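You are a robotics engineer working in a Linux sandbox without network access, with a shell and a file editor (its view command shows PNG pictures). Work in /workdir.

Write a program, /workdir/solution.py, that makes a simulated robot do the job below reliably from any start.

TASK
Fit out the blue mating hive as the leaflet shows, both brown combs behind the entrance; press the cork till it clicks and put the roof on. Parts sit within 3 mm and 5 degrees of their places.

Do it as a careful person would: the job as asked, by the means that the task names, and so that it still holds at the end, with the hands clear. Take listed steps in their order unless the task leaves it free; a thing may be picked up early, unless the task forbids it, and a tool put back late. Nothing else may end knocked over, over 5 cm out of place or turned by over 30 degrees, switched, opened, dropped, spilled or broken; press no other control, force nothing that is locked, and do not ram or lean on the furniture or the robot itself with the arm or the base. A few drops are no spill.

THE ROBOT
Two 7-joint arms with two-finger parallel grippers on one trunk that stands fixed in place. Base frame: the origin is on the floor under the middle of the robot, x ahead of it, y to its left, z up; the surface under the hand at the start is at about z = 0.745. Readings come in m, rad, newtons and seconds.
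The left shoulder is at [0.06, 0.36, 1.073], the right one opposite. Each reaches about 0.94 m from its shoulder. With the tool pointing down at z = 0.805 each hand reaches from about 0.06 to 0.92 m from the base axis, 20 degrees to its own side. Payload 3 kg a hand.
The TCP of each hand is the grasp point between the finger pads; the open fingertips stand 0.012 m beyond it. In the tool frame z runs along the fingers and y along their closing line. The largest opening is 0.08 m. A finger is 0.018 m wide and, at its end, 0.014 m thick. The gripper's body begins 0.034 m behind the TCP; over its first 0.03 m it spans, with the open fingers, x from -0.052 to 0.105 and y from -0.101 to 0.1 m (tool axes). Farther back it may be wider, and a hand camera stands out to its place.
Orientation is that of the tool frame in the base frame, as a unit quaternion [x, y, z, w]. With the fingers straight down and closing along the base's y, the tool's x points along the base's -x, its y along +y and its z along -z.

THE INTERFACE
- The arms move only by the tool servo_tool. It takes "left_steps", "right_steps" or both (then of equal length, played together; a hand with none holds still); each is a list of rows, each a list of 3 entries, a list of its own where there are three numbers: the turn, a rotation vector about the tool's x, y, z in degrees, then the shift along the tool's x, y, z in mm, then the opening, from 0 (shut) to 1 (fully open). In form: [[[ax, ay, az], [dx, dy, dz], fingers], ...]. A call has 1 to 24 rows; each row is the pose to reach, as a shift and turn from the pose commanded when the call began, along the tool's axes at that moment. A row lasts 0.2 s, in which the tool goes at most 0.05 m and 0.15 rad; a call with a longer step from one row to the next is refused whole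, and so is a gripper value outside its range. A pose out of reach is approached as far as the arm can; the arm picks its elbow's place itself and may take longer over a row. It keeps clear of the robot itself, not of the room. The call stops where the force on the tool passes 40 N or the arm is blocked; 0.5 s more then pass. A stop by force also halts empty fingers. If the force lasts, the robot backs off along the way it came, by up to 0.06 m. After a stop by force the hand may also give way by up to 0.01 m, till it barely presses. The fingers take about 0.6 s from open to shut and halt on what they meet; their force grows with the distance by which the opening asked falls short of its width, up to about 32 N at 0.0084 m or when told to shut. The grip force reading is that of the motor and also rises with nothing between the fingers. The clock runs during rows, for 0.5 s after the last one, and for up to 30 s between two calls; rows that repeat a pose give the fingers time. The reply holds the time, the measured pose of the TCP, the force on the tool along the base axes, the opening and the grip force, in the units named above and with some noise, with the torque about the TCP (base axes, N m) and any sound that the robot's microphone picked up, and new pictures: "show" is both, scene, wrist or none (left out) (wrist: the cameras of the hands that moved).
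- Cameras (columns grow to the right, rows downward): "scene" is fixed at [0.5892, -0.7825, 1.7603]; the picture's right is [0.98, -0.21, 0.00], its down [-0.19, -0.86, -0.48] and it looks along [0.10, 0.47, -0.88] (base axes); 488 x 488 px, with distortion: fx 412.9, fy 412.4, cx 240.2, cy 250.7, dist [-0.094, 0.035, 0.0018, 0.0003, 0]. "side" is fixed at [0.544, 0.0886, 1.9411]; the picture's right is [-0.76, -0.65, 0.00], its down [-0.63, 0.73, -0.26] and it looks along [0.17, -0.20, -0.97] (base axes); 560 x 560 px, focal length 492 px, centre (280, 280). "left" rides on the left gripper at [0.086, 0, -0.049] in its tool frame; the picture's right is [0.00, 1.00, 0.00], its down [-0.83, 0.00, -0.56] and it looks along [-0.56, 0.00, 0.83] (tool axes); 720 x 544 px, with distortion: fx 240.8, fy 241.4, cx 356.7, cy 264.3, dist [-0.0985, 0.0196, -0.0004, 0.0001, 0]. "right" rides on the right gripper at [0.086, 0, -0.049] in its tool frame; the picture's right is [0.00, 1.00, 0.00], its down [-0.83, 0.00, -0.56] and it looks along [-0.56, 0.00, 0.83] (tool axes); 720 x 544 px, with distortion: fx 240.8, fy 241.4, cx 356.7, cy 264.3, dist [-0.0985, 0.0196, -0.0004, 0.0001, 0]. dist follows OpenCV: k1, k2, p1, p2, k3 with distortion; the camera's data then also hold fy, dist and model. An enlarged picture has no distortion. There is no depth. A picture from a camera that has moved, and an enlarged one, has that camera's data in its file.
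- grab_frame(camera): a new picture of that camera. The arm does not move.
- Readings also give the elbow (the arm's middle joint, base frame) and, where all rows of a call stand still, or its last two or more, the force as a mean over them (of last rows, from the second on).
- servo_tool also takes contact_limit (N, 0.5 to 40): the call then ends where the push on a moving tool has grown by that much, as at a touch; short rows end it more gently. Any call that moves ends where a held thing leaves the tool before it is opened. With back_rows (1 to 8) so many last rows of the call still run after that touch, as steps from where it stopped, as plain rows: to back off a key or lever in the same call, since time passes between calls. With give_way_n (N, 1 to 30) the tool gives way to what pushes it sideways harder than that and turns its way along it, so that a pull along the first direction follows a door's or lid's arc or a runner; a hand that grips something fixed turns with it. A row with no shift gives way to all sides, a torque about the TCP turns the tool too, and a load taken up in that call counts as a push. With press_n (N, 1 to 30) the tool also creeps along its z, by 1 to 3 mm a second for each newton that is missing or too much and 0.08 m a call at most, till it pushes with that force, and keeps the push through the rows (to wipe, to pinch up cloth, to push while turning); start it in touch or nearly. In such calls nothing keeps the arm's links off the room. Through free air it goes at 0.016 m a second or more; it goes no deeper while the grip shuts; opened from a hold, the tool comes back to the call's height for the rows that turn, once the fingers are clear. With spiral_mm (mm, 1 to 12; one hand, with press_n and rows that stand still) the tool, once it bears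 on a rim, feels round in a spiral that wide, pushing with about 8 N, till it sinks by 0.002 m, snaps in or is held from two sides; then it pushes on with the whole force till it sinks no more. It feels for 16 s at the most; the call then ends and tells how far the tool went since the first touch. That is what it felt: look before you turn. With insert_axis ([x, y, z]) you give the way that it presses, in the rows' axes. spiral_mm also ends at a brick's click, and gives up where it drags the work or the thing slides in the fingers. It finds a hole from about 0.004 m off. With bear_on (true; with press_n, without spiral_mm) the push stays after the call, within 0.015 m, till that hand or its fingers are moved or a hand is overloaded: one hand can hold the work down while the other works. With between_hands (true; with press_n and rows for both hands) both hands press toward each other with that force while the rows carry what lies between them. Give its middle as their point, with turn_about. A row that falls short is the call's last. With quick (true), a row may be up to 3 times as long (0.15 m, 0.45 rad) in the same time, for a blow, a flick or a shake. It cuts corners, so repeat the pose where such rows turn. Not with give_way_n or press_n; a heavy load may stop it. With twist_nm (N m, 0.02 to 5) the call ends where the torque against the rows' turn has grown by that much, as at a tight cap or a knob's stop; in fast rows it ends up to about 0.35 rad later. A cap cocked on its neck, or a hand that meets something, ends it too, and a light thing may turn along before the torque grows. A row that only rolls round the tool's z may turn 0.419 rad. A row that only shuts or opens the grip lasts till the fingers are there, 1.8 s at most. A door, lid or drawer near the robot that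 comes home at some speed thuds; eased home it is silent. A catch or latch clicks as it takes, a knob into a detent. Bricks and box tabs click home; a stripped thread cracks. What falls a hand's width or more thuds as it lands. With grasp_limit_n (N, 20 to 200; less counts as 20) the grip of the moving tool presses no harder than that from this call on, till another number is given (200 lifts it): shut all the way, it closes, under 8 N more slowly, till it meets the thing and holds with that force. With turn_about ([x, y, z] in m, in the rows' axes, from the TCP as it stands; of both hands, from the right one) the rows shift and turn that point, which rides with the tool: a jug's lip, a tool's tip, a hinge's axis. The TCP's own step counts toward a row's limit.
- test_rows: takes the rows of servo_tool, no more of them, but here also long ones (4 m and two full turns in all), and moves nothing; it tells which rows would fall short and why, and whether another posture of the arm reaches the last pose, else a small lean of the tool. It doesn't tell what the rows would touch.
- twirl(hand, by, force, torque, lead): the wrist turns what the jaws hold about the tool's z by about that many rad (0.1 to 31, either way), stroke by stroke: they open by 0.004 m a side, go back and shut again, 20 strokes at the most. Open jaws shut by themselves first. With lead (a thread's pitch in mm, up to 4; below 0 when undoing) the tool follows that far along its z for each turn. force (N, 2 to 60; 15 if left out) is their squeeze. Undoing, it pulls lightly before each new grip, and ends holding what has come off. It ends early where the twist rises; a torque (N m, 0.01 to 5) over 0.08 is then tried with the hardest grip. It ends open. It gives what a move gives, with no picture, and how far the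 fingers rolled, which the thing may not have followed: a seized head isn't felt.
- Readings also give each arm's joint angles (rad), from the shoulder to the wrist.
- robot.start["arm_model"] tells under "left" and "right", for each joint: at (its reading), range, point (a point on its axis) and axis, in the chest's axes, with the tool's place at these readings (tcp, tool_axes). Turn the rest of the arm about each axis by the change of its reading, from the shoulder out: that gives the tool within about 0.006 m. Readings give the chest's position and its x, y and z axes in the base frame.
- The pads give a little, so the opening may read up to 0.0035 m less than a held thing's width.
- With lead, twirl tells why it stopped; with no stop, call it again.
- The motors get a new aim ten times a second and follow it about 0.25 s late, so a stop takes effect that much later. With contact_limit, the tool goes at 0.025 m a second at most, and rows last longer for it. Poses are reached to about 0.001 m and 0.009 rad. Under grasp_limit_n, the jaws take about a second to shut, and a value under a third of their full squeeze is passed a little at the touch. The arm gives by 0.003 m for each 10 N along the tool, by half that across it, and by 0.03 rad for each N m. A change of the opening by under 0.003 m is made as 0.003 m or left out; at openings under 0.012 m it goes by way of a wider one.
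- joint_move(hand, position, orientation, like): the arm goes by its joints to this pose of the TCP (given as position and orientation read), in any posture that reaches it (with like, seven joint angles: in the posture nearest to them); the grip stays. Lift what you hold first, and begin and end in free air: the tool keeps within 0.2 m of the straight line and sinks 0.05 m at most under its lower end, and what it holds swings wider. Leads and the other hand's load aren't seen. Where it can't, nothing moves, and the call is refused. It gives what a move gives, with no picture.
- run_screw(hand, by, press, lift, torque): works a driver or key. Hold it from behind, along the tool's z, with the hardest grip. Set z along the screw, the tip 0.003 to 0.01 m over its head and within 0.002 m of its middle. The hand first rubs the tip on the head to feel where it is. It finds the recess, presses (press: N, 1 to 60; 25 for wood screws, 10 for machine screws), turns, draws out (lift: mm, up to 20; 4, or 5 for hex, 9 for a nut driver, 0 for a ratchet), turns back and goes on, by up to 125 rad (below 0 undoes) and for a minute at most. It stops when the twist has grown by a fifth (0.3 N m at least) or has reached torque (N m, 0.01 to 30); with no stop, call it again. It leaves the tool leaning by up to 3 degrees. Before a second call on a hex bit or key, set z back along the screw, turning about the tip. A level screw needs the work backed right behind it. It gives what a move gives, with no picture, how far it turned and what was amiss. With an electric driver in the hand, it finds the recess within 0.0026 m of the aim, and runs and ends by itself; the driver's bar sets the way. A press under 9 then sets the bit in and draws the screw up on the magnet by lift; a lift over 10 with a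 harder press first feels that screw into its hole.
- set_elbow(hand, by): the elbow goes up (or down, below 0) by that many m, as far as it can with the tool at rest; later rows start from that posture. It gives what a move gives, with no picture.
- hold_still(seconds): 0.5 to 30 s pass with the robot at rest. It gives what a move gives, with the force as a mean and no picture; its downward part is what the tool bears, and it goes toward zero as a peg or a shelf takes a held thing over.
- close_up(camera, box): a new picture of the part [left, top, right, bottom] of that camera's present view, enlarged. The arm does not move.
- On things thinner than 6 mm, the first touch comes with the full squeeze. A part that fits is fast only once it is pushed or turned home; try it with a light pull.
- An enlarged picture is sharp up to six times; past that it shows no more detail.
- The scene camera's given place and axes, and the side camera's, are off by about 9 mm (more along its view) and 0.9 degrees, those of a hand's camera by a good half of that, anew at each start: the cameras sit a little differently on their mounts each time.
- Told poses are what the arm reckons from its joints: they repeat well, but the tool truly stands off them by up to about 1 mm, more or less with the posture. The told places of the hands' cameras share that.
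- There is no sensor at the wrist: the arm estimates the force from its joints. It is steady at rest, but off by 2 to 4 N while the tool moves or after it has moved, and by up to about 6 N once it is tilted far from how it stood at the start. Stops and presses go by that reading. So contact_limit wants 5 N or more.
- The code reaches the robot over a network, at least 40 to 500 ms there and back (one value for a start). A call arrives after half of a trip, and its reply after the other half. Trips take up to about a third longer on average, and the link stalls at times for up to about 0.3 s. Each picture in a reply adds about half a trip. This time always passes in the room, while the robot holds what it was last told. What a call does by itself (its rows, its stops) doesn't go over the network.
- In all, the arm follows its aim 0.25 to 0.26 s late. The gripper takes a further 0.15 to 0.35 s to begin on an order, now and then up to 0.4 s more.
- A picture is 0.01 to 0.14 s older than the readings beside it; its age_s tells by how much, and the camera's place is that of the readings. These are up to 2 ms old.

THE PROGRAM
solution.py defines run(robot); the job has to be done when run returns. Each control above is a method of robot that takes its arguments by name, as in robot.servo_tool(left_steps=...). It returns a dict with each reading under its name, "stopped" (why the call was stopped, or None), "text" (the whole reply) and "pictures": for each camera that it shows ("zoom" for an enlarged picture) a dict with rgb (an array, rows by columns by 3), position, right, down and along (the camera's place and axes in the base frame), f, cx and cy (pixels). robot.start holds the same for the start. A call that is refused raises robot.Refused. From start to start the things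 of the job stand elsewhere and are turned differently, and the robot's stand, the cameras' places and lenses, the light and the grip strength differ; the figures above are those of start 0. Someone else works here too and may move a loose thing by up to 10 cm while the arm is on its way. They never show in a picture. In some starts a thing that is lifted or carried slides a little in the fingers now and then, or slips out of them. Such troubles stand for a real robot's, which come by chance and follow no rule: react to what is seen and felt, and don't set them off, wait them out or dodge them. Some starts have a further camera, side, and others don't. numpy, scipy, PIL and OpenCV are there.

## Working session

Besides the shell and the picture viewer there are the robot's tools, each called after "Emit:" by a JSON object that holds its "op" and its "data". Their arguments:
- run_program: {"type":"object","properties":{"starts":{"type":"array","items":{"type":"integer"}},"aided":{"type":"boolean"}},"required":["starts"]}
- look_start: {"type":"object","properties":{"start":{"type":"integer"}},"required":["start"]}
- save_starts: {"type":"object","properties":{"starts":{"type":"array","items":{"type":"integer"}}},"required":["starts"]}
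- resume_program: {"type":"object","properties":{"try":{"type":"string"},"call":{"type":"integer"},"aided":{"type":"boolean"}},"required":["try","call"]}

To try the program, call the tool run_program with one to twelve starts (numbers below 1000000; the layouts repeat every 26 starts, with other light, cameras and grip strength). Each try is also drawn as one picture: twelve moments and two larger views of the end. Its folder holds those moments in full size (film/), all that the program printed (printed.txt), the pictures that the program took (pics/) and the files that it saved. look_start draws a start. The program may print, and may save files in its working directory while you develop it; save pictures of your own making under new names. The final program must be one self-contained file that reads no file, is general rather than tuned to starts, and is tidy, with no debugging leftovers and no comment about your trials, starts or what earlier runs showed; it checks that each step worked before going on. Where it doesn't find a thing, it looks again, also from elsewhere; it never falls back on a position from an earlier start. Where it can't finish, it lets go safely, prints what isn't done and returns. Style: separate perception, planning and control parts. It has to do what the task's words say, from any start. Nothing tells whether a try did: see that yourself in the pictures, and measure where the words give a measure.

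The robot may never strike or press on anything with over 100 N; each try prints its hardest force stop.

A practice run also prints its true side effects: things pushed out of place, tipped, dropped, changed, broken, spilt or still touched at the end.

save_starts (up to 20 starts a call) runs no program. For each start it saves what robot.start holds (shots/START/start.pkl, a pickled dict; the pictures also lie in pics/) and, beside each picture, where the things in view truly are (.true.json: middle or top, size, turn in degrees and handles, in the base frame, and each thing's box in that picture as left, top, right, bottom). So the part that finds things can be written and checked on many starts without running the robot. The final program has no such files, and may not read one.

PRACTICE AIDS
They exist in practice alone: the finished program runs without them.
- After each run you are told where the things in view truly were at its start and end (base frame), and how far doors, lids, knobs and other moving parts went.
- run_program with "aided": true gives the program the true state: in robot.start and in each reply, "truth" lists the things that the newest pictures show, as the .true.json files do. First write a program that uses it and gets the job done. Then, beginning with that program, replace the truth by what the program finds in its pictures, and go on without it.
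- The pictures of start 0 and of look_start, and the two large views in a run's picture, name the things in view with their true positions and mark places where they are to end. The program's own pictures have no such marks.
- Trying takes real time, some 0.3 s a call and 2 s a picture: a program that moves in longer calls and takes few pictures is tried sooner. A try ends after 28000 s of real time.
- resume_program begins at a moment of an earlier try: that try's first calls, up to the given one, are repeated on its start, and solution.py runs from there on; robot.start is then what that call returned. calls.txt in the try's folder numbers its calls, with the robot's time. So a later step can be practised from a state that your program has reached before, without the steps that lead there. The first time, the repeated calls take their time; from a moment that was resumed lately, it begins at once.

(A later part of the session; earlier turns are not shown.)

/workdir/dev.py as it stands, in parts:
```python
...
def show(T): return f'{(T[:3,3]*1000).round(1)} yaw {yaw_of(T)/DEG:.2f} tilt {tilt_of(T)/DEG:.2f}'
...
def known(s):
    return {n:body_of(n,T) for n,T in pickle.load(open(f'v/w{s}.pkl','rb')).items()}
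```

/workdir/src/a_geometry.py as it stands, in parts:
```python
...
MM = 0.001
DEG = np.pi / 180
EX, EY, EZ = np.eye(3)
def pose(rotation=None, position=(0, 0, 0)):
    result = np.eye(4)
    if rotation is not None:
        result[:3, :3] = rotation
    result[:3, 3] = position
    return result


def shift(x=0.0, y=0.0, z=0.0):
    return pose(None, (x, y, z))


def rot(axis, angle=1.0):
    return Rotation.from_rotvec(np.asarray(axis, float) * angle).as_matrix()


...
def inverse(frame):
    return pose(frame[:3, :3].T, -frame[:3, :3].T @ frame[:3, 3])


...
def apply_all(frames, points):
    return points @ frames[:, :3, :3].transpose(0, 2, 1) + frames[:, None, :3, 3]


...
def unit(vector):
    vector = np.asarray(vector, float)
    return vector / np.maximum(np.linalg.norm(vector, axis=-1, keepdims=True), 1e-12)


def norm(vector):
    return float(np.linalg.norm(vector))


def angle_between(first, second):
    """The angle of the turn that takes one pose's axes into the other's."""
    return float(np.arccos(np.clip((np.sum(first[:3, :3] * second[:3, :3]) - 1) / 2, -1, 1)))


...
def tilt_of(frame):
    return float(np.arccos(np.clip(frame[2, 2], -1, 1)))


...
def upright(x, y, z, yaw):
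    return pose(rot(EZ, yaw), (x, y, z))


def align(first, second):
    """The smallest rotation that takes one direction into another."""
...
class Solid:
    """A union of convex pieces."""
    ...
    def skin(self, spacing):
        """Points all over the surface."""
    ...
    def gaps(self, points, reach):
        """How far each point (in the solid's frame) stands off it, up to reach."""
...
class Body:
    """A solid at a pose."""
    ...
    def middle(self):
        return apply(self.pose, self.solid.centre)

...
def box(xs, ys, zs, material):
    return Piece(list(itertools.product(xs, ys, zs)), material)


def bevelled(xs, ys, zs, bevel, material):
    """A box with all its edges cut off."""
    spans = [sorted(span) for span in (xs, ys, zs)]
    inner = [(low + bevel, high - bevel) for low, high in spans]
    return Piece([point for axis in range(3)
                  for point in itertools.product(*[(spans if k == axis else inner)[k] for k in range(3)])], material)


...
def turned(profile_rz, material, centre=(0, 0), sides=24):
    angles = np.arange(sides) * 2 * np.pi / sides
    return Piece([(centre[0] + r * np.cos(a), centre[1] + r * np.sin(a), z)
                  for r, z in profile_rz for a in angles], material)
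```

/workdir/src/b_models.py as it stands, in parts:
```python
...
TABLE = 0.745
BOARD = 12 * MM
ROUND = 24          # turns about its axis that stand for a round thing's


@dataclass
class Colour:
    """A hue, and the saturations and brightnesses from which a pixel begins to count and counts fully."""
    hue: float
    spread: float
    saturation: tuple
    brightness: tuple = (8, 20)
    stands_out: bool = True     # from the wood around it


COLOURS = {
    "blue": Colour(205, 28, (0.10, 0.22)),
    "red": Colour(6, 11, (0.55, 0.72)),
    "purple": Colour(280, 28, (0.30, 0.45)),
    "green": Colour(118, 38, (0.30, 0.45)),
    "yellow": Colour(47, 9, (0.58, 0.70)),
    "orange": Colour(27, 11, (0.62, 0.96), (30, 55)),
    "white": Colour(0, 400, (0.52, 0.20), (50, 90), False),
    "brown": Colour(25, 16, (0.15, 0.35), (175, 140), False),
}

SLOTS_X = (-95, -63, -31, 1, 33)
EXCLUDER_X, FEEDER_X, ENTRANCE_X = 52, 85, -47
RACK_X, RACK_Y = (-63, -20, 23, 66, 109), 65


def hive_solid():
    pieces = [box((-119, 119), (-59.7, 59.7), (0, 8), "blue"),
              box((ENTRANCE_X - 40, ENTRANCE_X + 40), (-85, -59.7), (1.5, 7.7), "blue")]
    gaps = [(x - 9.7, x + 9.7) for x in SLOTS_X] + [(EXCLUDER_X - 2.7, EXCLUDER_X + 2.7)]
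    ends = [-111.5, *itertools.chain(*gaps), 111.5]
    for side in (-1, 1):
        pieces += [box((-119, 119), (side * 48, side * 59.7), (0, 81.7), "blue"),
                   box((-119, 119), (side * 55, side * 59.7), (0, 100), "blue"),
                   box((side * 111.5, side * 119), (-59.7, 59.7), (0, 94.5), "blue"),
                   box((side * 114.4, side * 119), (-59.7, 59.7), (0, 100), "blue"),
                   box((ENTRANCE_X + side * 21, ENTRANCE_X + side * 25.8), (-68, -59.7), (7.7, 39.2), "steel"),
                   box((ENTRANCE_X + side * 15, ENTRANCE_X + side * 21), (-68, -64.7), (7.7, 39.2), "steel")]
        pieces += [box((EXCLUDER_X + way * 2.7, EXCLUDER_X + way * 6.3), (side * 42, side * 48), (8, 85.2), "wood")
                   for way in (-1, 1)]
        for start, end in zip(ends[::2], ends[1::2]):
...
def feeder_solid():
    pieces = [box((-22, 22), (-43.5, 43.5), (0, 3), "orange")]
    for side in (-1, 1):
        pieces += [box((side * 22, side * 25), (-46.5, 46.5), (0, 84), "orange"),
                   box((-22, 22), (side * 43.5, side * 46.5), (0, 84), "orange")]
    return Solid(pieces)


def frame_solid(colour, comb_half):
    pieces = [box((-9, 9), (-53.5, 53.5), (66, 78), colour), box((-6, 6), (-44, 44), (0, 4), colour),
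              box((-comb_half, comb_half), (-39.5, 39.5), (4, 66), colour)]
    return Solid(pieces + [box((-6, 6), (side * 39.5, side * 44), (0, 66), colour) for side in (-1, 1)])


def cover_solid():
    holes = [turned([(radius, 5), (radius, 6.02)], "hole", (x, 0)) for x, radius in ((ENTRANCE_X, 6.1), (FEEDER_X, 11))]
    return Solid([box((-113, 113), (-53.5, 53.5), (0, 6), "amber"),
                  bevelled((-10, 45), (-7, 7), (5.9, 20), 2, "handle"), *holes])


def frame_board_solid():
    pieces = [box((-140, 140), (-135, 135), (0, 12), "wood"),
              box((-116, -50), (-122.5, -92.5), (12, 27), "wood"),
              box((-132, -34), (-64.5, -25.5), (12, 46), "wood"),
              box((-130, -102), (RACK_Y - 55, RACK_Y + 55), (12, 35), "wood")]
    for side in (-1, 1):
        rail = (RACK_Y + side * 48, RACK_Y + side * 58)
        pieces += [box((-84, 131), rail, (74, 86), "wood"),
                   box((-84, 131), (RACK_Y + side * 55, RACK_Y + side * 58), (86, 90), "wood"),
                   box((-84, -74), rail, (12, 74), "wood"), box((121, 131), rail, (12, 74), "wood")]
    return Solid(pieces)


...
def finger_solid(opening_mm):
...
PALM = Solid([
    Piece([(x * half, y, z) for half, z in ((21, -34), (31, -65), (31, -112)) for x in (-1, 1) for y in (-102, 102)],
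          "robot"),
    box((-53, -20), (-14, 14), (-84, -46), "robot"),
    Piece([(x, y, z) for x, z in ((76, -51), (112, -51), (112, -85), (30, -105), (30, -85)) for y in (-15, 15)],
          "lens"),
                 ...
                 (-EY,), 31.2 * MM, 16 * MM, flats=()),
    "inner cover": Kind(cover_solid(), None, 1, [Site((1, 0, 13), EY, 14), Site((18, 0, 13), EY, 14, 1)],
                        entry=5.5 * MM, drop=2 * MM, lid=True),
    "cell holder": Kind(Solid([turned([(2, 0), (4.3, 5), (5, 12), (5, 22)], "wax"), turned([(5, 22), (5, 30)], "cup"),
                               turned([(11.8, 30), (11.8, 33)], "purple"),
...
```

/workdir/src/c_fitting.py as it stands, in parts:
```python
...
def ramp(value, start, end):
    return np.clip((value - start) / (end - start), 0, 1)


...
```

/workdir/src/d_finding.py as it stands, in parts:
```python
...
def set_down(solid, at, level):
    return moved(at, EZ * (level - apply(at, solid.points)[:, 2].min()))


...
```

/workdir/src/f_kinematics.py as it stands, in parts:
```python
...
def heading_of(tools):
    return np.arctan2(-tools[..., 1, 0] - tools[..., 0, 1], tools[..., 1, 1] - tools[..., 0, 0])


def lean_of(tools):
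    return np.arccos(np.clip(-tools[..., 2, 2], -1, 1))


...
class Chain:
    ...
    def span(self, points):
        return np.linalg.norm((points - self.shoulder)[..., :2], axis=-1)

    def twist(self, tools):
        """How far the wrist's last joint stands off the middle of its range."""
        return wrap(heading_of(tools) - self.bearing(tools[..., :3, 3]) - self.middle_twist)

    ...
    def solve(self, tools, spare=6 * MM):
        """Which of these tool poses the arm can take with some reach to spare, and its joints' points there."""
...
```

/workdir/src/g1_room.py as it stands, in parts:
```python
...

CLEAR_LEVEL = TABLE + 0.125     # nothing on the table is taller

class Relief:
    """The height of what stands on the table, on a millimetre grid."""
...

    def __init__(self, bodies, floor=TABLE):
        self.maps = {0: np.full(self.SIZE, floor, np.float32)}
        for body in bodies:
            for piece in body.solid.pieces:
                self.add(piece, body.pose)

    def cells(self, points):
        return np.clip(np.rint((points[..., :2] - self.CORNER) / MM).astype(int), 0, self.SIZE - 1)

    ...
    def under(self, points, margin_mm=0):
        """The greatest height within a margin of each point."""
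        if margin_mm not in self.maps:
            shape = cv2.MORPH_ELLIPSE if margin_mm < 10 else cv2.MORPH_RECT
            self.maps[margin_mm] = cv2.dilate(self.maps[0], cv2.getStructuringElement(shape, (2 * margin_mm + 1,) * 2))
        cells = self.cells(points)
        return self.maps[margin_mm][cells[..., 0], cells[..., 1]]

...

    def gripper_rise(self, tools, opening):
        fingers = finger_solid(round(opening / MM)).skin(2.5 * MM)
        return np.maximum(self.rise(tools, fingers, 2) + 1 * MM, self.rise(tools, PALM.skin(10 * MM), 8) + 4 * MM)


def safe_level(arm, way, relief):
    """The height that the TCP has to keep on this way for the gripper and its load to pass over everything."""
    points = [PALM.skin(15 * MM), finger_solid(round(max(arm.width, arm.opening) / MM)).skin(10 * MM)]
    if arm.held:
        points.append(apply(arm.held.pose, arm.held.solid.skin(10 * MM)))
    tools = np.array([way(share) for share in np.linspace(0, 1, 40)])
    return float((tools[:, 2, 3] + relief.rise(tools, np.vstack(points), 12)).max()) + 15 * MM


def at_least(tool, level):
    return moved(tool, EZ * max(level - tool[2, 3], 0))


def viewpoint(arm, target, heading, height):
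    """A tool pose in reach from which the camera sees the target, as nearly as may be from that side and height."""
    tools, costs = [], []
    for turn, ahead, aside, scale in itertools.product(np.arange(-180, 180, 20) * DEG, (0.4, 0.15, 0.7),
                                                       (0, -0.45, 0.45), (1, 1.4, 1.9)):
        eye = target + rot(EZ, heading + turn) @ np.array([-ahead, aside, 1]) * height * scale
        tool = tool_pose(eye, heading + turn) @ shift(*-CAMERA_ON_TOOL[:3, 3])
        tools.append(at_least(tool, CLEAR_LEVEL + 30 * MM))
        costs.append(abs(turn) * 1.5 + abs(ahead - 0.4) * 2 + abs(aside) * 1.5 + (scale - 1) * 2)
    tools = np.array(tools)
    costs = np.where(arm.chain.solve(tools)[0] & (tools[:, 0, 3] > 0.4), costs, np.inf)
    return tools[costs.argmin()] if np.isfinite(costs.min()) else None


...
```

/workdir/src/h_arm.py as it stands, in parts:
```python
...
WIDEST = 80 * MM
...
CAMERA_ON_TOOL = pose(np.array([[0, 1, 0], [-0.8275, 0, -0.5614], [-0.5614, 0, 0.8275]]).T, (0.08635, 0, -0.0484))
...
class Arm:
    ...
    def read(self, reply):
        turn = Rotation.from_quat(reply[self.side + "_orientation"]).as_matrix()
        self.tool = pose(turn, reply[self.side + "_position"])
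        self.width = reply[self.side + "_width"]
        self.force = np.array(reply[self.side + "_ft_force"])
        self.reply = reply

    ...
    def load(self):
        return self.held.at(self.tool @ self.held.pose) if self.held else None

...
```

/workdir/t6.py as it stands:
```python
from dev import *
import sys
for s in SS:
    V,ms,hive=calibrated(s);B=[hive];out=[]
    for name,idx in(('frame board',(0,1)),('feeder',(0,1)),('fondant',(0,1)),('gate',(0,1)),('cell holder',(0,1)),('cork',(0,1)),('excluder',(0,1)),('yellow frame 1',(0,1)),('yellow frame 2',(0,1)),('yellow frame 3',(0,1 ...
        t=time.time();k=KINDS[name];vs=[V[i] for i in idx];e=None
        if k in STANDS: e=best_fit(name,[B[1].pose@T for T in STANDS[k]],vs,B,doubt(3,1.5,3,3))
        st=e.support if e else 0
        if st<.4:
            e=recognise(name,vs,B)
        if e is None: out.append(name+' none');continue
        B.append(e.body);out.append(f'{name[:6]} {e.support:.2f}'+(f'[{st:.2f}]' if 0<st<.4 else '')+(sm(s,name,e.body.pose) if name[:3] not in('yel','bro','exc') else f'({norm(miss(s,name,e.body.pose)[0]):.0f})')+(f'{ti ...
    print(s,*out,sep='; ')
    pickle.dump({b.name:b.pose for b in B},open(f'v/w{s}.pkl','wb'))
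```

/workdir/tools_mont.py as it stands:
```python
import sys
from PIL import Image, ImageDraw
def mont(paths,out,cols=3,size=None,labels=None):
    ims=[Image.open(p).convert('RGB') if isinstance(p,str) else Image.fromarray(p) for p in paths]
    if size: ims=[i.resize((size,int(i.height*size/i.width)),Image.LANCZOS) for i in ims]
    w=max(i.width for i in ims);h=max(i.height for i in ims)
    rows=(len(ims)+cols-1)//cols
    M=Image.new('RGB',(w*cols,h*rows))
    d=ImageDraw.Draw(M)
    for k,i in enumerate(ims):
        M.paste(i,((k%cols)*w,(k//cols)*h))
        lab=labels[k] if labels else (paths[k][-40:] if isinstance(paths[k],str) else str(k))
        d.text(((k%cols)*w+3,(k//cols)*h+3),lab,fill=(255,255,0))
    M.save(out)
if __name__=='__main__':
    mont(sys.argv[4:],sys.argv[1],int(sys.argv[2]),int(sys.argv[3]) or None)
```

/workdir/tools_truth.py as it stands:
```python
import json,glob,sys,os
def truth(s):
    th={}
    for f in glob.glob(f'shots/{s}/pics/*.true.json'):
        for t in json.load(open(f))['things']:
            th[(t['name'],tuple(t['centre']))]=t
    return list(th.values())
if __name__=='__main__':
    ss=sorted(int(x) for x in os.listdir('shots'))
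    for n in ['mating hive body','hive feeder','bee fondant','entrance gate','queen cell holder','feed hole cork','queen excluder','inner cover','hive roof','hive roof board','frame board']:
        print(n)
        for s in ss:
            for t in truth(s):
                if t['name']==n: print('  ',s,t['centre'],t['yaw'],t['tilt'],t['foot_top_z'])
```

View /workdir/v/m.png

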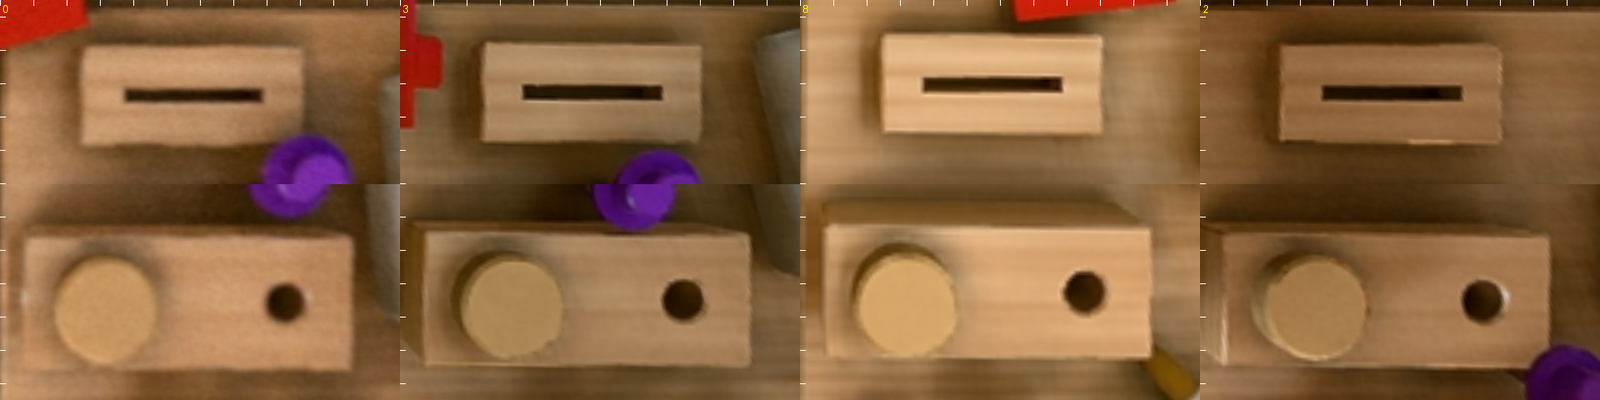

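```bash
cd /workdir && python3 - <<'E'
p='src/b_models.py';s=open(p).read()
s=s.replace('ROUND = 24 ','ROUND = 12 ')
s=s.replace('''              box((-116, -50), (-122.5, -92.5), (12, 27), "wood"),
              box((-132, -34), (-64.5, -25.5), (12, 46), "wood"),
''','''              box((-115.5, -49.5), (-122.5, -92.5), (12, 27), "wood"),
              box((-103.5, -61.5), (-110, -105), (26, 27.02), "hole"),
              box((-132, -34), (-64.5, -25.5), (12, 46), "wood"),
              turned([(6.1, 45), (6.1, 46.02)], "hole", (-54.5, -45)),
''')
a=s.index('@dataclass\nclass Site');
s=s[:a]+'''@dataclass
class Site:
    """A place where the pads can hold a thing: its middle, the closing line, the width and a cost."""
    point: tuple
    closing: np.ndarray
    width: float
    cost: float = 0.0


@dataclass(eq=False)
class Kind:
    solid: Solid
    colour: str = None      # by which it can be found in any pose
    spins: int = 1          # equal turns about z that leave it, and its sites, as they were
    sites: list = ()
    rests: tuple = (EZ,)    # its own directions that may point up when it is set down
    flats: tuple = (EZ,)    # those that point up where it shows level faces to find it by
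    on_table: bool = False  # always stands upright on the bare table
    lid: bool = False       # hides its seat from the camera


def frame_kind(colour, comb_half):
    sites = [Site((0, 0, 72), EX, 18), Site((0, 25, 72), EX, 18, 1.5), Site((0, 54, 72), EZ, 12, 3)]
    return Kind(frame_solid(colour, comb_half), colour, 2, sites, rests=(), flats=(EX,))


BROWN_COMB, YELLOW_FRAME = frame_kind("brown", 8.5), frame_kind("yellow", 1)

KINDS = {
    "hive": Kind(hive_solid(), on_table=True, sites=[
        site for side in (-1, 1) for site in (Site((-15, side * 53.85, 91), EY, 11.7),
                                              Site((17, side * 53.85, 91), EY, 11.7),
                                              Site((0, side * 57.35, 99), EY, 4.7, 2))]),
    "frame board": Kind(frame_board_solid(), on_table=True),
    "roof board": Kind(Solid([box((-135, 135), (-145, 145), (0, 12), "wood")]), spins=2, on_table=True),
    "feeder": Kind(feeder_solid(), "orange", 2, [
        Site((23.5, 0, 77), EX, 3), Site((0, 45, 77), EY, 3, 1),
        *(Site((0, y, z), EX, 50, 1) for y in (0, 32) for z in (12, 42, 74))]),
    "fondant": Kind(Solid([bevelled((-18, 18), (-39, 39), (0, 66), 2.5, "white")]), "white", 2, [
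        Site((0, 0, 58), EX, 36), Site((0, 0, 8), EX, 36, 1), Site((0, 29, 33), EX, 36, 1),
        Site((0, 29, 52), EX, 36, 1), Site((7, 0, 33), EZ, 66, 1)], rests=(EZ, EY)),
    "excluder": Kind(Solid([box((-2, 2), (-47, 47), (0, 84), "green")]), "green", 2, [
        Site((0, 0, 76), EX, 4), Site((0, 0, 8), EX, 4, 2), *(Site((0, 40, z), EX, 4, 2) for z in (8, 42, 76))],
        rests=(), flats=()),
    "brown comb 1": BROWN_COMB, "brown comb 2": BROWN_COMB,
    "yellow frame 1": YELLOW_FRAME, "yellow frame 2": YELLOW_FRAME, "yellow frame 3": YELLOW_FRAME,
    "gate": Kind(Solid([box((-20, 20), (-2, 2), (0, 52), "red"), bevelled((-8, 8), (-19, -1.9), (36, 52), 2, "red")]),
                 "red", 1, [Site((0, -12.5, 45), EX, 16), Site((0, 0, 8), EY, 4, 1),
                            *(Site((0, 0, z), EX, 40, 0.5) for z in (12, 28, 42)),
                            *(Site((x, 0, 18), EY, 4, 1) for x in (-13, 13)),
                            *(Site((x, 0, 26), EZ, 52, 1.5) for x in (-13, 13))], rests=(-EY,), flats=()),
    "inner cover": Kind(cover_solid(), sites=[Site((1, 0, 13), EY, 14), Site((18, 0, 13), EY, 14, 1)], lid=True),
    "cell holder": Kind(Solid([turned([(2, 0), (4.3, 5), (5, 12), (5, 22)], "wax"), turned([(5, 22), (5, 30)], "cup"),
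                               turned([(11.8, 30), (11.8, 33)], "purple"),
                               turned([(6.7, 33), (6.7, 46), (5.7, 47)], "purple")]), "purple", ROUND,
                        [Site((0, 0, 41), EX, 13.4), Site((0, 0, 31.5), EX, 23.6, 3)], rests=(), flats=()),
    "cork": Kind(Solid([turned([(8.7, 0), (10.2, 5), (10.2, 11)], "cork"),
                        turned([(14.9, 11), (14.9, 24.5), (13.4, 26)], "cork")]), None, ROUND,
                 [Site((0, 0, 19), EX, 29.8), Site((0, 0, 5), EX, 20.4, 2)], flats=(EZ, -EZ)),
    "roof": Kind(Solid([box((-127.2, 127.2), (-68, 68), (0, 43), "grey"), box((-128, 128), (-69, 69), (43, 44), "tin"),
                        bevelled((-45, 45), (-8, 8), (43.9, 63), 3, "handle")]), None, 2,
                 [Site((0, 0, 53), EY, 16), Site((18, 0, 53), EY, 16, 1.5)], lid=True),
}


@dataclass(eq=False)
class Place:
    """Where a part goes: what it goes into (None for the open table) and its pose there."""
    base: str
    seat: np.ndarray
    entry: float = 0.0      # how far above its seat the part meets the narrowest spot
    drop: float = 2 * MM    # how far it may slide into its seat by itself


def place(base, position_mm, entry_mm, drop_mm, turn=None):
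    return Place(base, pose(turn, np.multiply(position_mm, MM)), entry_mm * MM, drop_mm * MM)


# The leaflet's steps.
LEAFLET = {
    "feeder": place("hive", (FEEDER_X, 0, 8), 86.5, 4),
    "fondant": place("feeder", (0, 0, 3), 81, 45),
    "excluder": place("hive", (EXCLUDER_X, 0, 8), 77.2, 18),
    "brown comb 1": place("hive", (SLOTS_X[1], 0, 16), 18, 16),
    "brown comb 2": place("hive", (SLOTS_X[2], 0, 16), 18, 16),
    "yellow frame 1": place("hive", (SLOTS_X[0], 0, 16), 18, 16),
    "yellow frame 2": place("hive", (SLOTS_X[3], 0, 16), 18, 16),
    "yellow frame 3": place("hive", (SLOTS_X[4], 0, 16), 18, 16),
    "gate": place("hive", (ENTRANCE_X, -62, 8), 31.2, 16),
    "inner cover": place("hive", (0, 0, 94.5), 5.5, 2),
    "cell holder": place("inner cover", (ENTRANCE_X, 0, -24), 30, 10),
    "cork": place("inner cover", (FEEDER_X, 0, -5), 11, 2),
    "roof": place("hive", (0, 0, 85), 15, 2),
}

# The stands on the frame board: the parts are looked for there first, and can be put there to take a new grip.
RACK = [place("frame board", (x, RACK_Y, 20), 70, 4) for x in RACK_X]
STANDS = {
    KINDS["excluder"]: [place("frame board", (-116, RACK_Y, 12), 23, 4)],
    BROWN_COMB: RACK,
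    YELLOW_FRAME: RACK,
    KINDS["gate"]: [place("frame board", (-82.5, -107.5, 12), 15, 8, rot(EZ, turn)) for turn in (0, np.pi)],
    KINDS["cell holder"]: [place("frame board", (-54.5, -45, 16), 30, 10)],
    KINDS["cork"]: [place("frame board", (-111, -45, 35), 11, 4)],
}


def body_of(name, at):
    return Body(name, KINDS[name].solid, at)


def spins_of(name, at):
    """All poses in which the thing looks and works as it does at this one."""
    count = KINDS[name].spins
    if count == ROUND:
        level = np.cross(at[:3, 2], EZ) if np.sin(tilt_of(at)) > 0.2 else np.cross(EY, at[:3, 2])
        at = pose(np.column_stack([unit(level), np.cross(at[:3, 2], unit(level)), at[:3, 2]]), at[:3, 3])
    return np.array([at @ pose(rot(EZ, 2 * np.pi * k / count)) for k in range(count)])
'''
open(p,'w').write(s)

p='src/g1_room.py';s=open(p).read()
a=s.index('def safe_level');b=s.index('def at_least')
s=s[:a]+'''def safe_level(arm, way, ceiling):
    """The height that the TCP has to keep on this way for the gripper and its load to pass over everything."""
    points = [PALM.points, finger_solid(round(max(arm.width, arm.opening) / MM)).points]
    if arm.held:
        points.append(arm.held.corners)
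    tools = np.array([way(share) for share in np.linspace(0, 1, 9)])
    return ceiling + float((tools[:, 2, 3] - apply_all(tools, np.vstack(points))[..., 2].min(1)).max())


'''+s[b:]
s=s.replace('''    def gripper_rise(self, tools, opening):
        fingers = finger_solid(round(opening / MM)).skin(2.5 * MM)
        return np.maximum(self.rise(tools, fingers, 2) + 1 * MM, self.rise(tools, PALM.skin(10 * MM), 8) + 4 * MM)
''','''    def gripper_rise(self, tools, opening, margin_mm):
        fingers = finger_solid(round(opening / MM)).skin(3 * MM)
        return np.maximum(self.rise(tools, fingers, margin_mm), self.rise(tools, PALM.skin(12 * MM), 8) + 3 * MM)

    def hides(self, eyes, target):
        """From which of these points the target can't be seen."""
        sight = target + np.linspace(0.06, 1, 40)[:, None, None] * (eyes - target)
        return (self.under(sight) > sight[..., 2]).any(0)

    def free_spots(self, bodies, radius):
        """Level, empty places between these bodies (so surely on the table), the roomiest first."""
        heights = self.maps[0]
        inside = np.zeros(heights.shape, np.uint8)
        corners = self.cells(np.vstack([body.corners for body in bodies]))[:, ::-1]
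        cv2.fillConvexPoly(inside, cv2.convexHull(corners.astype(np.int32)), 1)
        level = (heights < TABLE + BOARD + 2 * MM) & (cv2.morphologyEx(heights, cv2.MORPH_GRADIENT, np.ones((3, 3))) < MM)
        room = cv2.distanceTransform(inside * level, cv2.DIST_L2, 5)
        while room.max() * MM > radius:
            cell = np.unravel_index(room.argmax(), room.shape)
            yield np.r_[self.CORNER + np.array(cell) * MM, heights[cell]]
            cv2.circle(room, (int(cell[1]), int(cell[0])), 90, 0, -1)
''')
s=s.replace('CLEAR_LEVEL = TABLE + 0.125     # nothing on the table is taller','CLEAR_LEVEL = TABLE + 0.135     # nothing loose on the table comes near this height')
s=s.replace('def viewpoint(arm, target, heading, height):','def viewpoint(arm, target, heading, height, ceiling):').replace('CLEAR_LEVEL + 30 * MM','ceiling + 15 * MM')
s=s.replace('def __init__(self, bodies, floor=TABLE):','def __init__(self, bodies):').replace('self.SIZE, floor, np','self.SIZE, TABLE, np')
open(p,'w').write(s)
E
cat > src/e_world.py <<'E'
class World:
    """What is known to stand on the table."""

    def __init__(self):
        self.bodies = {}
        self.bases = {}         # for each part that sits in another: that one
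        self.unsure = set()     # things that may no longer be where they were seen

    def __getitem__(self, name):
        return self.bodies[name]

    def riders(self, name):
        return [part for rider, base in self.bases.items() if base == name for part in (rider, *self.riders(rider))]

    def root(self, name):
        return self.root(self.bases[name]) if name in self.bases else name

    def without(self, *names):
        return [body for name, body in self.bodies.items() if name not in names]

    def put(self, name, at):
        """Note a thing's pose; what sits in it goes along."""
        if name in self.bodies:
            change = at @ inverse(self[name].pose)
            for rider in self.riders(name):
                self.bodies[rider] = body_of(rider, change @ self[rider].pose)
        self.bodies[name] = body_of(name, at)

    def take(self, name):
        self.bases.pop(name, None)
        return self.bodies.pop(name)

    def goal(self, where):
        return self[where.base].pose @ where.seat if where.base else where.seat

    @property
    def ceiling(self):
        """The height above which the way is free."""
        return max([CLEAR_LEVEL, *(body.corners[:, 2].max() + 15 * MM for body in self.bodies.values())])
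E
cat > src/g2_grasps.py <<'E'
# ======================================================================================
# Planning, part 3: grasps, and which one takes a part to its place
# ======================================================================================

MOST_LEAN = 56 * DEG
CARRY_LEVEL = CLEAR_LEVEL + 0.08
REGRASP_COST = 6.0


@dataclass(eq=False)
class Grasp:
    hold: np.ndarray        # the tool's pose in the thing's frame
    width: float
    cost: float

    @property
    def opening(self):
        return float(np.clip(self.width + 9 * MM, 14 * MM, WIDEST))


def swept_points(width, opening):
    """Points in the space that the gripper passes through on its way in and while it shuts."""
    lanes = Solid(box((-9.3, 9.3), (side * (width / 2 + 1), side * (opening / 2 + 15.3)), (-50, 11.8), "robot")
                  for side in (-1, 1))
    return np.vstack([lanes.skin(3.5 * MM), finger_solid(round(opening)).skin(6 * MM), PALM.skin(12 * MM)])


@functools.lru_cache(maxsize=None)
def grasps_of(kind):
    """All ways to take the thing at its sites, from every side and at three depths, that it leaves room for."""
    grasps = []
    for site in kind.sites:
        across, tried = np.roll(site.closing, 1), []
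        for angle, flip, (depth, cost) in itertools.product(np.arange(24) * 15 * DEG, (1, -1),
                                                            ((8, 0.7), (5, 0.3), (1, 0.0))):
            closing, approach = flip * site.closing, rot(site.closing, angle) @ across
            axes = np.column_stack([np.cross(closing, approach), closing, approach])
            tried.append(Grasp(pose(axes, (site.point - depth * approach) * MM), site.width * MM, site.cost + cost))
        swept = apply_all(np.array([grasp.hold for grasp in tried]), swept_points(site.width, tried[0].opening / MM))
        grasps += itertools.compress(tried, kind.solid.gaps(swept, 1 * MM).min(1) > 0.4 * MM)
    return grasps


@dataclass
class Rating:
    """For each grasp of a thing at one pose: what it costs, the twin of that pose to use, and how far above it."""
    cost: np.ndarray
    twin: np.ndarray
    rise: np.ndarray


def rate(chain, name, at, relief, drop, target):
    """Judge all grasps of a thing at a pose, for an arm that should see the target from just above there."""
    grasps, twins = grasps_of(KINDS[name]), spins_of(name, at)
    tools = (twins[:, None] @ np.array([grasp.hold for grasp in grasps])).reshape(-1, 4, 4)
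    openings = np.tile([grasp.opening for grasp in grasps], len(twins))
    cost, rise = np.full(len(tools), np.inf), np.zeros(len(tools))
    possible = (lean_of(tools) < MOST_LEAN) & (chain.span(tools[:, :3, 3]) < 0.92)
    for opening in np.unique(openings[possible]):
        chosen = np.flatnonzero(possible & (openings == opening))
        rise[chosen] = np.maximum(relief.gripper_rise(tools[chosen], opening, 2) + 1 * MM, 0)
        chosen = chosen[rise[chosen] <= drop]
        if len(chosen):
            low = shift(z=1) * rise[chosen, None, None] - np.eye(4) * rise[chosen, None, None] + tools[chosen]
            backed = [relief.gripper_rise(low @ shift(z=-back), opening, 2) for back in (12 * MM, 30 * MM)]
            tight = relief.gripper_rise(low, opening, 4) > 0
            cost[chosen] = np.where(np.maximum(*backed) > 0, np.inf, 0.8 * tight + rise[chosen] / (8 * MM))
    chosen = np.flatnonzero(np.isfinite(cost))
    if len(chosen):
        low, high = tools[chosen], tools[chosen].copy()
        high[:, 2, 3] = CARRY_LEVEL
        reached = chain.solve(np.concatenate([low, high]))[0].reshape(2, -1).all(0)
        eyes = apply_all(low, CAMERA_ON_TOOL[None, :3, 3])[:, 0] + EZ * max(target[2] - at[2, 3], 0.02)
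        cost[chosen] += np.where(reached, (lean_of(low) / (38 * DEG)) ** 2 + (chain.twist(low) / (130 * DEG)) ** 4
                                 + 2 * ramp(chain.span(low[:, :3, 3] - 0.2 * low[:, :3, 2]), 0.73, 0.81)
                                 + 2.5 * relief.hides(eyes, target), np.inf)
    cost, rise = cost.reshape(len(twins), -1), rise.reshape(len(twins), -1)
    best = cost.argmin(0), np.arange(len(grasps))
    return Rating(cost[best] + [grasp.cost / 2 for grasp in grasps], twins[best[0]], rise[best])


@dataclass
class Leg:
    """One carry of a part: by which arm and grasp, from which pose, to which place and how far above its seat."""
    cost: float
    arm: object = None
    grasp: Grasp = None
    start: np.ndarray = None
    where: Place = None
    rise: float = 0.0


class Planner:
    """Finds how to bring one part to its place: in one carry, or by putting it down for a new grip."""

    def __init__(self, world, arms, name, final):
        self.world, self.arms, self.name, self.final = world, arms, name, final
        self.kind, self.relief = KINDS[name], Relief(world.without(name, *world.riders(name)))
        self.endings = {arm: self.putting(arm, final) for arm in arms}

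    def taking(self, arm, at):
        body = body_of(self.name, at)
        return rate(arm.chain, self.name, at, self.relief, 0, np.r_[body.middle[:2], body.corners[:, 2].max()])

    def putting(self, arm, where):
        goal = self.world.goal(where)
        bottom = goal[:3, 3] if where.base else body_of(self.name, goal).middle
        return rate(arm.chain, self.name, goal, self.relief, where.drop, bottom + EZ * (where.entry + 6 * MM))

    def stopovers(self, lying):
        """Places to put the part down: its empty stands, and free spots with the part turned every way."""
        world, solid = self.world, self.kind.solid
        taken = [body.middle for body in world.without(self.name)]
        for stand in STANDS.get(self.kind, ()) if "frame board" in world.bodies else ():
            if min(norm(body_of(self.name, world.goal(stand)).middle - middle) for middle in taken) > 20 * MM:
                yield stand
        turns = [align(up, EZ) for up in self.kind.rests] + ([] if lying is None else [lying[:3, :3]])
        spots = self.relief.free_spots(world.without(self.name), solid.radius + 8 * MM)
        for spot, turn, yaw in itertools.product(itertools.islice(spots, 3), turns, np.arange(6) * 60 * DEG):
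            at = pose(rot(EZ, yaw) @ turn, spot) @ shift(*-solid.centre)
            yield Place(None, set_down(solid, at, spot[2]))

    def best_leg(self, holds, lying=None):
        """The best first carry, given for each arm a Rating of how it can come to hold the part."""
        def leg(arm, where, putting, onward):
            total = holds[arm].cost + putting.cost + onward
            k = int(total.argmin())
            seat = inverse(self.world[where.base].pose) @ putting.twin[k] if where.base else putting.twin[k]
            return Leg(total[k], arm, grasps_of(self.kind)[k], holds[arm].twin[k],
                       Place(where.base, seat, where.entry, where.drop), putting.rise[k])

        legs = [leg(arm, self.final, self.endings[arm], 0) for arm in holds]
        able = [arm for arm in holds if np.isfinite(holds[arm].cost).any()]
        for where in self.stopovers(lying) if able and min(leg.cost for leg in legs) > REGRASP_COST + 5 else ():
            puttings = {arm: self.putting(arm, where) for arm in able}
            if any(np.isfinite(holds[arm].cost + puttings[arm].cost).any() for arm in able):
                onward = min((self.taking(arm, self.world.goal(where)).cost + self.endings[arm].cost).min()
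                             for arm in self.arms)
                legs += [leg(arm, where, puttings[arm], REGRASP_COST + min(onward, 30)) for arm in able]
        best = min(legs, key=lambda leg: leg.cost)
        return best if np.isfinite(best.cost) else None

    def from_table(self, failed):
        """Grasps that are like one that failed cost more."""
        at = self.world[self.name].pose
        extra = np.array([sum(1.5 * (angle_between(grasp.hold, other.hold) < 20 * DEG)
                              + 1.0 * (grasp is other) for other in failed) for grasp in grasps_of(self.kind)])
        holds = {arm: self.taking(arm, at) for arm in self.arms}
        for rating in holds.values():
            rating.cost = rating.cost + extra
        return self.best_leg(holds, at if self.kind.spins == ROUND and np.sin(tilt_of(at)) > 0.8 else None)

    def from_hand(self, arm):
        grasps = grasps_of(self.kind)
        cost = np.where([grasp is arm.grasp for grasp in grasps], 0, np.inf)
        return self.best_leg({arm: Rating(cost, np.tile(arm.load.pose, (len(grasps), 1, 1)), 0 * grasps[0].cost)})
E
python3 - <<'E'
p='/workdir/src/g2_grasps.py';s=open(p).read()
s=s.replace('''            low = shift(z=1) * rise[chosen, None, None] - np.eye(4) * rise[chosen, None, None] + tools[chosen]
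''','''            tools[chosen, 2, 3] += rise[chosen]
            low = tools[chosen]
''').replace("0 * grasps[0].cost","np.zeros(len(grasps))")
open(p,'w').write(s)
s=open('/workdir/dev.py').read()
s+='''
def at_mm(x,y,z): return shift(x*MM,y*MM,z*MM)
class FakeRobot:
    def __init__(s,n): s.start=pickle.load(open(f'shots/{n}/start.pkl','rb'))
def fake_arms(n):
    r=FakeRobot(n);return [Arm(r,h) for h in('left','right')]
def showleg(l):
    if l is None: return 'NONE'
    t=l.start@l.grasp.hold
    return f'{l.arm.side[0]} c={l.cost:.1f} w={l.grasp.width/MM:.0f} tcp={(l.grasp.hold[:3,3]/MM).round().astype(int).tolist()} lean={lean_of(t)/DEG:.0f} hd={heading_of(t)/DEG:.0f} -> {l.where.base} rise={l.rise/MM:.0f}'
'''
open('/workdir/dev.py','w').write(s)
E
sed -i 's/B\[1\].pose@T for T/B[1].pose@T.seat for T/' t6.py
cat > t8.py <<'E'
from dev import *
t=time.time()
for n,k in KINDS.items():
    if k.sites: print(n,len(grasps_of(k)),end='; ')
print(time.time()-t)
for s in map(int,sys.argv[1:]):
    w=World();arms=fake_arms(s)
    for n,b in known(s).items(): w.put(n,b.pose)
    w.put('hive',upright(.68,-.1,TABLE,-90*DEG))
    for n,pl in LEAFLET.items():
        for rep in range(3):
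            t=time.time();l=Planner(w,arms,n,pl).from_table([])
            if l is None or l.where.base!=pl.base or rep or n in('gate','cell holder','inner cover','roof') or s==int(sys.argv[1]):
                print(s,n,showleg(l),'' if l is None else f'endlean {lean_of(w.goal(l.where)@l.grasp.hold)/DEG:.0f}',f'{time.time()-t:.1f}s')
            if l is None or l.where.base==pl.base:break
            w.put(n,w.goal(l.where))
        w.put(n,w.goal(pl));w.bases[n]=pl.base
E
python3 t8.py 1 0 2 3 8
```

```text
hive 145; feeder 414; fondant 365; excluder 378; brown comb 1 141; brown comb 2 141; yellow frame 1 141; yellow frame 2 141; yellow frame 3 141; gate 1061; inner cover 12; cell holder 154; cork 146; roof 24; 3.060288190841675
1 feeder r c=0.1 w=3 tcp=[24, 0, 78] lean=1 hd=-14 -> hive rise=0 endlean 0 0.3s
1 fondant NONE  2.3s
1 excluder r c=2.5 w=4 tcp=[0, 0, 81] lean=0 hd=-0 -> hive rise=16 endlean 0 0.2s
1 brown comb 1 r c=0.5 w=18 tcp=[0, 0, 73] lean=0 hd=-0 -> hive rise=0 endlean 0 0.3s
1 brown comb 2 r c=2.9 w=18 tcp=[0, 1, 77] lean=15 hd=-0 -> hive rise=15 endlean 15 0.2s
1 yellow frame 1 r c=36.3 w=18 tcp=[0, 0, 73] lean=15 hd=-0 -> frame board rise=0 endlean 15 0.5s
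1 yellow frame 1 r c=36.3 w=18 tcp=[0, 0, 73] lean=15 hd=0 -> frame board rise=0 endlean 15 0.5s
1 yellow frame 1 r c=36.3 w=18 tcp=[0, 0, 73] lean=15 hd=0 -> frame board rise=0 endlean 15 0.5s
1 yellow frame 2 r c=2.6 w=18 tcp=[0, -1, 77] lean=15 hd=-0 -> hive rise=15 endlean 15 0.2s
1 yellow frame 3 r c=2.6 w=18 tcp=[0, -1, 77] lean=15 hd=-0 -> hive rise=15 endlean 15 0.2s
1 gate r c=1.8 w=16 tcp=[0, -15, 53] lean=19 hd=-0 -> hive rise=5 endlean 15 0.2s
1 inner cover NONE  0.1s
1 cell holder NONE  0.5s
1 cork r c=0.3 w=30 tcp=[0, 0, 24] lean=0 hd=0 -> inner cover rise=0 endlean 0 0.4s
1 roof l c=4.9 w=16 tcp=[-4, 0, 60] lean=30 hd=-42 -> hive rise=0 endlean 30 0.1s
0 feeder NONE  2.9s
0 excluder NONE  0.2s
0 yellow frame 1 r c=36.3 w=18 tcp=[0, 0, 73] lean=15 hd=4 -> frame board rise=0 endlean 15 0.6s
0 yellow frame 1 r c=36.3 w=18 tcp=[0, 0, 73] lean=15 hd=3 -> frame board rise=0 endlean 15 0.7s
0 yellow frame 1 r c=36.3 w=18 tcp=[0, 0, 73] lean=15 hd=3 -> frame board rise=0 endlean 15 0.6s
0 gate NONE  0.1s
0 inner cover l c=1.3 w=14 tcp=[-1, 0, 21] lean=15 hd=-90 -> hive rise=0 endlean 15 0.1s
0 cell holder r c=0.3 w=13 tcp=[0, 0, 46] lean=2 hd=30 -> inner cover rise=0 endlean 0 0.6s
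0 roof NONE  0.1s
2 yellow frame 1 r c=36.3 w=18 tcp=[0, 0, 73] lean=15 hd=-1 -> frame board rise=0 endlean 15 0.5s
2 yellow frame 1 r c=36.3 w=18 tcp=[0, 0, 73] lean=15 hd=-1 -> frame board rise=0 endlean 15 0.5s
2 yellow frame 1 r c=36.3 w=18 tcp=[0, 0, 73] lean=15 hd=-1 -> frame board rise=0 endlean 15 0.5s
2 gate NONE  0.8s
2 inner cover NONE  0.1s
2 cell holder r c=0.7 w=13 tcp=[0, 0, 49] lean=2 hd=-0 -> inner cover rise=0 endlean 0 0.5s
2 roof NONE  0.1s
3 yellow frame 1 r c=36.3 w=18 tcp=[0, 0, 73] lean=15 hd=-1 -> frame board rise=0 endlean 15 0.6s
3 yellow frame 1 r c=36.3 w=18 tcp=[0, 0, 73] lean=15 hd=-1 -> frame board rise=0 endlean 15 0.7s
3 yellow frame 1 r c=36.3 w=18 tcp=[0, 0, 73] lean=15 hd=-1 -> frame board rise=0 endlean 15 0.6s
3 gate NONE  0.8s
3 inner cover NONE  0.1s
3 cell holder r c=0.3 w=13 tcp=[0, 0, 46] lean=2 hd=30 -> inner cover rise=0 endlean 0 0.6s
3 roof NONE  0.1s
8 yellow frame 1 r c=36.6 w=18 tcp=[0, 0, 73] lean=15 hd=-1 -> frame board rise=0 endlean 15 0.5s
8 yellow frame 1 r c=36.6 w=18 tcp=[0, 0, 73] lean=15 hd=-1 -> frame board rise=0 endlean 15 0.5s
8 yellow frame 1 r c=36.6 w=18 tcp=[0, 0, 73] lean=15 hd=-1 -> frame board rise=0 endlean 15 0.5s
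8 gate NONE  0.7s
8 inner cover l c=2.2 w=14 tcp=[-1, 0, 21] lean=15 hd=75 -> hive rise=0 endlean 15 0.1s
8 cell holder NONE  0.4s
8 roof NONE  0.1s
```

```bash
cd /workdir && python3 - <<'E'
p='src/b_models.py';s=open(p).read()
s=s.replace(', 18, 16),',', 18, 19),')
s=s.replace('''    lid: bool = False       # hides its seat from the camera
''','''    lid: bool = False       # hides its seat from the camera
    flips: bool = False     # is the same upside down
''')
s=s.replace('''        Site((0, 0, 58), EX, 36), Site((0, 0, 8), EX, 36, 1), Site((0, 29, 33), EX, 36, 1),
        Site((0, 29, 52), EX, 36, 1), Site((7, 0, 33), EZ, 66, 1)], rests=(EZ, EY)),''','''        Site((0, 0, 58), EX, 36), Site((0, 29, 33), EX, 36, 1), Site((7, 0, 33), EZ, 66, 1),
        *(Site((0, y, 54), EX, 36, 1) for y in (-29, 29))], rests=(EZ, EY), flips=True),''')
s=s.replace('''        Site((0, 0, 76), EX, 4), Site((0, 0, 8), EX, 4, 2), *(Site((0, 40, z), EX, 4, 2) for z in (8, 42, 76))],
        rests=(), flats=()),''','''        Site((0, 0, 76), EX, 4), *(Site((0, 40, z), EX, 4, 2) for z in (42, 76))], rests=(), flats=(), flips=True),''')
s=s.replace('''    return np.array([at @ pose(rot(EZ, 2 * np.pi * k / count)) for k in range(count)])''','''    overturned = pose(rot(EX, np.pi), EZ * KINDS[name].solid.high[2])
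    return np.array([at @ pose(rot(EZ, 2 * np.pi * k / count)) @ flip
                     for flip in (np.eye(4), overturned)[:1 + KINDS[name].flips] for k in range(count)])''')
s=s.replace('spins_of','twins_of')
s=s.replace('sites=[Site((1, 0, 13), EY, 14), Site((18, 0, 13), EY, 14, 1)]','sites=[Site((1, 0, 14), EY, 14), Site((18, 0, 14), EY, 14, 1)]')
open(p,'w').write(s)
E
sed -i 's/spins_of/twins_of/g' src/*.py
cat >> dev.py <<'E'
def why(arm,name,at,relief,drop):
    G=grasps_of(KINDS[name]);tw=twins_of(name,at);T=(tw[:,None]@np.array([g.hold for g in G])).reshape(-1,4,4);G=G*len(tw)
    idx=np.flatnonzero(lean_of(T)<MOST_LEAN);rows=[]
    if not len(idx):print('no lean');return
    hi=T[idx].copy();hi[:,2,3]=CARRY_LEVEL;ok=arm.chain.solve(T[idx])[0];okh=arm.chain.solve(hi)[0]
    for i,a,b in zip(idx,ok,okh):
        g=G[i];f=relief.rise(T[i:i+1],finger_solid(round(g.opening/MM)).skin(3*MM),2)[0]+MM;p=relief.rise(T[i:i+1],PALM.skin(12*MM),8)[0]+4*MM
        rows.append((max(f,p)+(not a)*.05+(not b)*.02,f'w{g.width/MM:.0f} tcp={(g.hold[:3,3]/MM).round().astype(int).tolist()} lean {lean_of(T[i])/DEG:.0f} hd {heading_of(T[i])/DEG:.0f} finger {f/MM:.1f} palm {p/MM:.1f} ik {a} {b}'))
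    print(name,arm.side,len(idx),'span %.3f'%arm.chain.span(at[:3,3]));[print('    ',r[1]) for r in sorted(rows)[:3]]
E
cat > t9.py <<'E'
from dev import *
for s,n,side in((0,'gate',1),(2,'gate',1),(3,'gate',1),(8,'gate',1),(1,'inner cover',0),(2,'inner cover',0),(3,'inner cover',0),(1,'cell holder',1),(8,'cell holder',1)):
    w=World();arms=fake_arms(s)
    for m,b in known(s).items(): w.put(m,b.pose)
    w.put('hive',upright(.68,-.1,TABLE,-90*DEG))
    for m,pl in LEAFLET.items():
        if m==n:break
        w.put(m,w.goal(pl));w.bases[m]=pl.base
    print(s,show(w[n].pose),w[n].pose[2,:3]);why(arms[side],n,w[n].pose,Relief(w.without(n)),0)
E
python3 t9.py
```

```text
0 [ 597.1 -283.7  748. ] yaw -5.66 tilt 65.36 [0.082 0.905 0.417]
gate right 224 span 0.543
     w40 tcp=[0, 8, 30] lean 11 hd 81 finger 1.0 palm 2.0 ik True True
     w40 tcp=[0, 8, 28] lean 25 hd 80 finger 2.3 palm 1.4 ik True True
     w40 tcp=[0, 7, 32] lean 7 hd 82 finger 0.5 palm 2.5 ik True True
2 [ 556.2 -368.7  762. ] yaw 49.01 tilt 89.32 [0.823 0.569 0.012]
gate right 228 span 0.496
     w52 tcp=[20, 4, 26] lean 5 hd -6 finger -22.2 palm -46.9 ik True True
     w52 tcp=[19, 6, 26] lean 10 hd -6 finger -21.6 palm -60.1 ik True True
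     w52 tcp=[19, 6, 26] lean 10 hd 174 finger -21.6 palm -56.4 ik True True
3 [ 620.6 -319.2  745.8] yaw -0.28 tilt 46.18 [-0.007  0.721  0.692]
gate right 202 span 0.562
     w40 tcp=[0, 8, 44] lean 29 hd 90 finger -15.5 palm -47.6 ik True True
     w40 tcp=[0, 7, 46] lean 14 hd 90 finger -14.1 palm -24.9 ik True True
     w40 tcp=[0, 7, 32] lean 14 hd 90 finger -13.7 palm -49.4 ik True True
8 [ 629.  -416.8  759.7] yaw 173.13 tilt 81.75 [0.008 0.99  0.143]
gate right 226 span 0.572
     w52 tcp=[13, 8, 26] lean 8 hd -7 finger -7.2 palm -41.3 ik True True
     w52 tcp=[13, 8, 26] lean 8 hd 173 finger -7.2 palm -25.4 ik True True
     w52 tcp=[15, 8, 26] lean 17 hd -8 finger -5.7 palm -34.9 ik True True
1 [665.8  27.7 756.8] yaw 105.38 tilt 0.29 [0.001 0.005 1.   ]
inner cover left 16 span 0.691
     w14 tcp=[20, 0, 22] lean 15 hd -75 finger -7.4 palm 32.0 ik True True
     w14 tcp=[18, 0, 22] lean 0 hd -75 finger -8.9 palm 36.3 ik True True
     w14 tcp=[18, 0, 19] lean 0 hd -75 finger -5.9 palm 39.3 ik True True
2 [694.7  96.7 756.5] yaw 97.52 tilt 0.12 [ 0.    -0.002  1.   ]
inner cover left 16 span 0.687
     w14 tcp=[18, 0, 22] lean 0 hd -82 finger -8.7 palm -51.5 ik True True
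     w14 tcp=[1, 0, 22] lean 0 hd -82 finger -8.7 palm -51.4 ik True True
     w14 tcp=[20, 0, 22] lean 15 hd -82 finger -7.1 palm -37.6 ik True True
3 [688.8 178.  756.3] yaw 100.59 tilt 0.19 [0.003 0.    1.   ]
inner cover left 16 span 0.654
     w14 tcp=[18, 0, 22] lean 0 hd -79 finger -8.6 palm -51.3 ik True True
     w14 tcp=[1, 0, 22] lean 0 hd -79 finger -8.5 palm -26.2 ik True True
     w14 tcp=[20, 0, 22] lean 15 hd -79 finger -7.0 palm -37.9 ik True True
1 [ 657.6 -511.9  761. ] yaw 18.16 tilt 73.29 [ 0.958 -0.012  0.288]
cell holder right 252 span 0.617
     w24 tcp=[0, -8, 34] lean 2 hd 17 finger 7.0 palm -27.4 ik True True
     w24 tcp=[0, 8, 34] lean 2 hd 17 finger 7.0 palm -27.4 ik True True
     w24 tcp=[0, -8, 34] lean 29 hd 9 finger 7.0 palm 4.5 ik True True
8 [ 759.6 -417.3  764.7] yaw 139.11 tilt 74.72 [ 0.964 -0.044  0.264]
cell holder right 252 span 0.702
     w24 tcp=[0, -7, 36] lean 31 hd 148 finger 56.8 palm 46.5 ik True True
     w24 tcp=[0, 7, 36] lean 31 hd 148 finger 56.8 palm 46.5 ik True True
     w24 tcp=[0, -7, 36] lean 31 hd -32 finger 57.0 palm 46.8 ik True True
```

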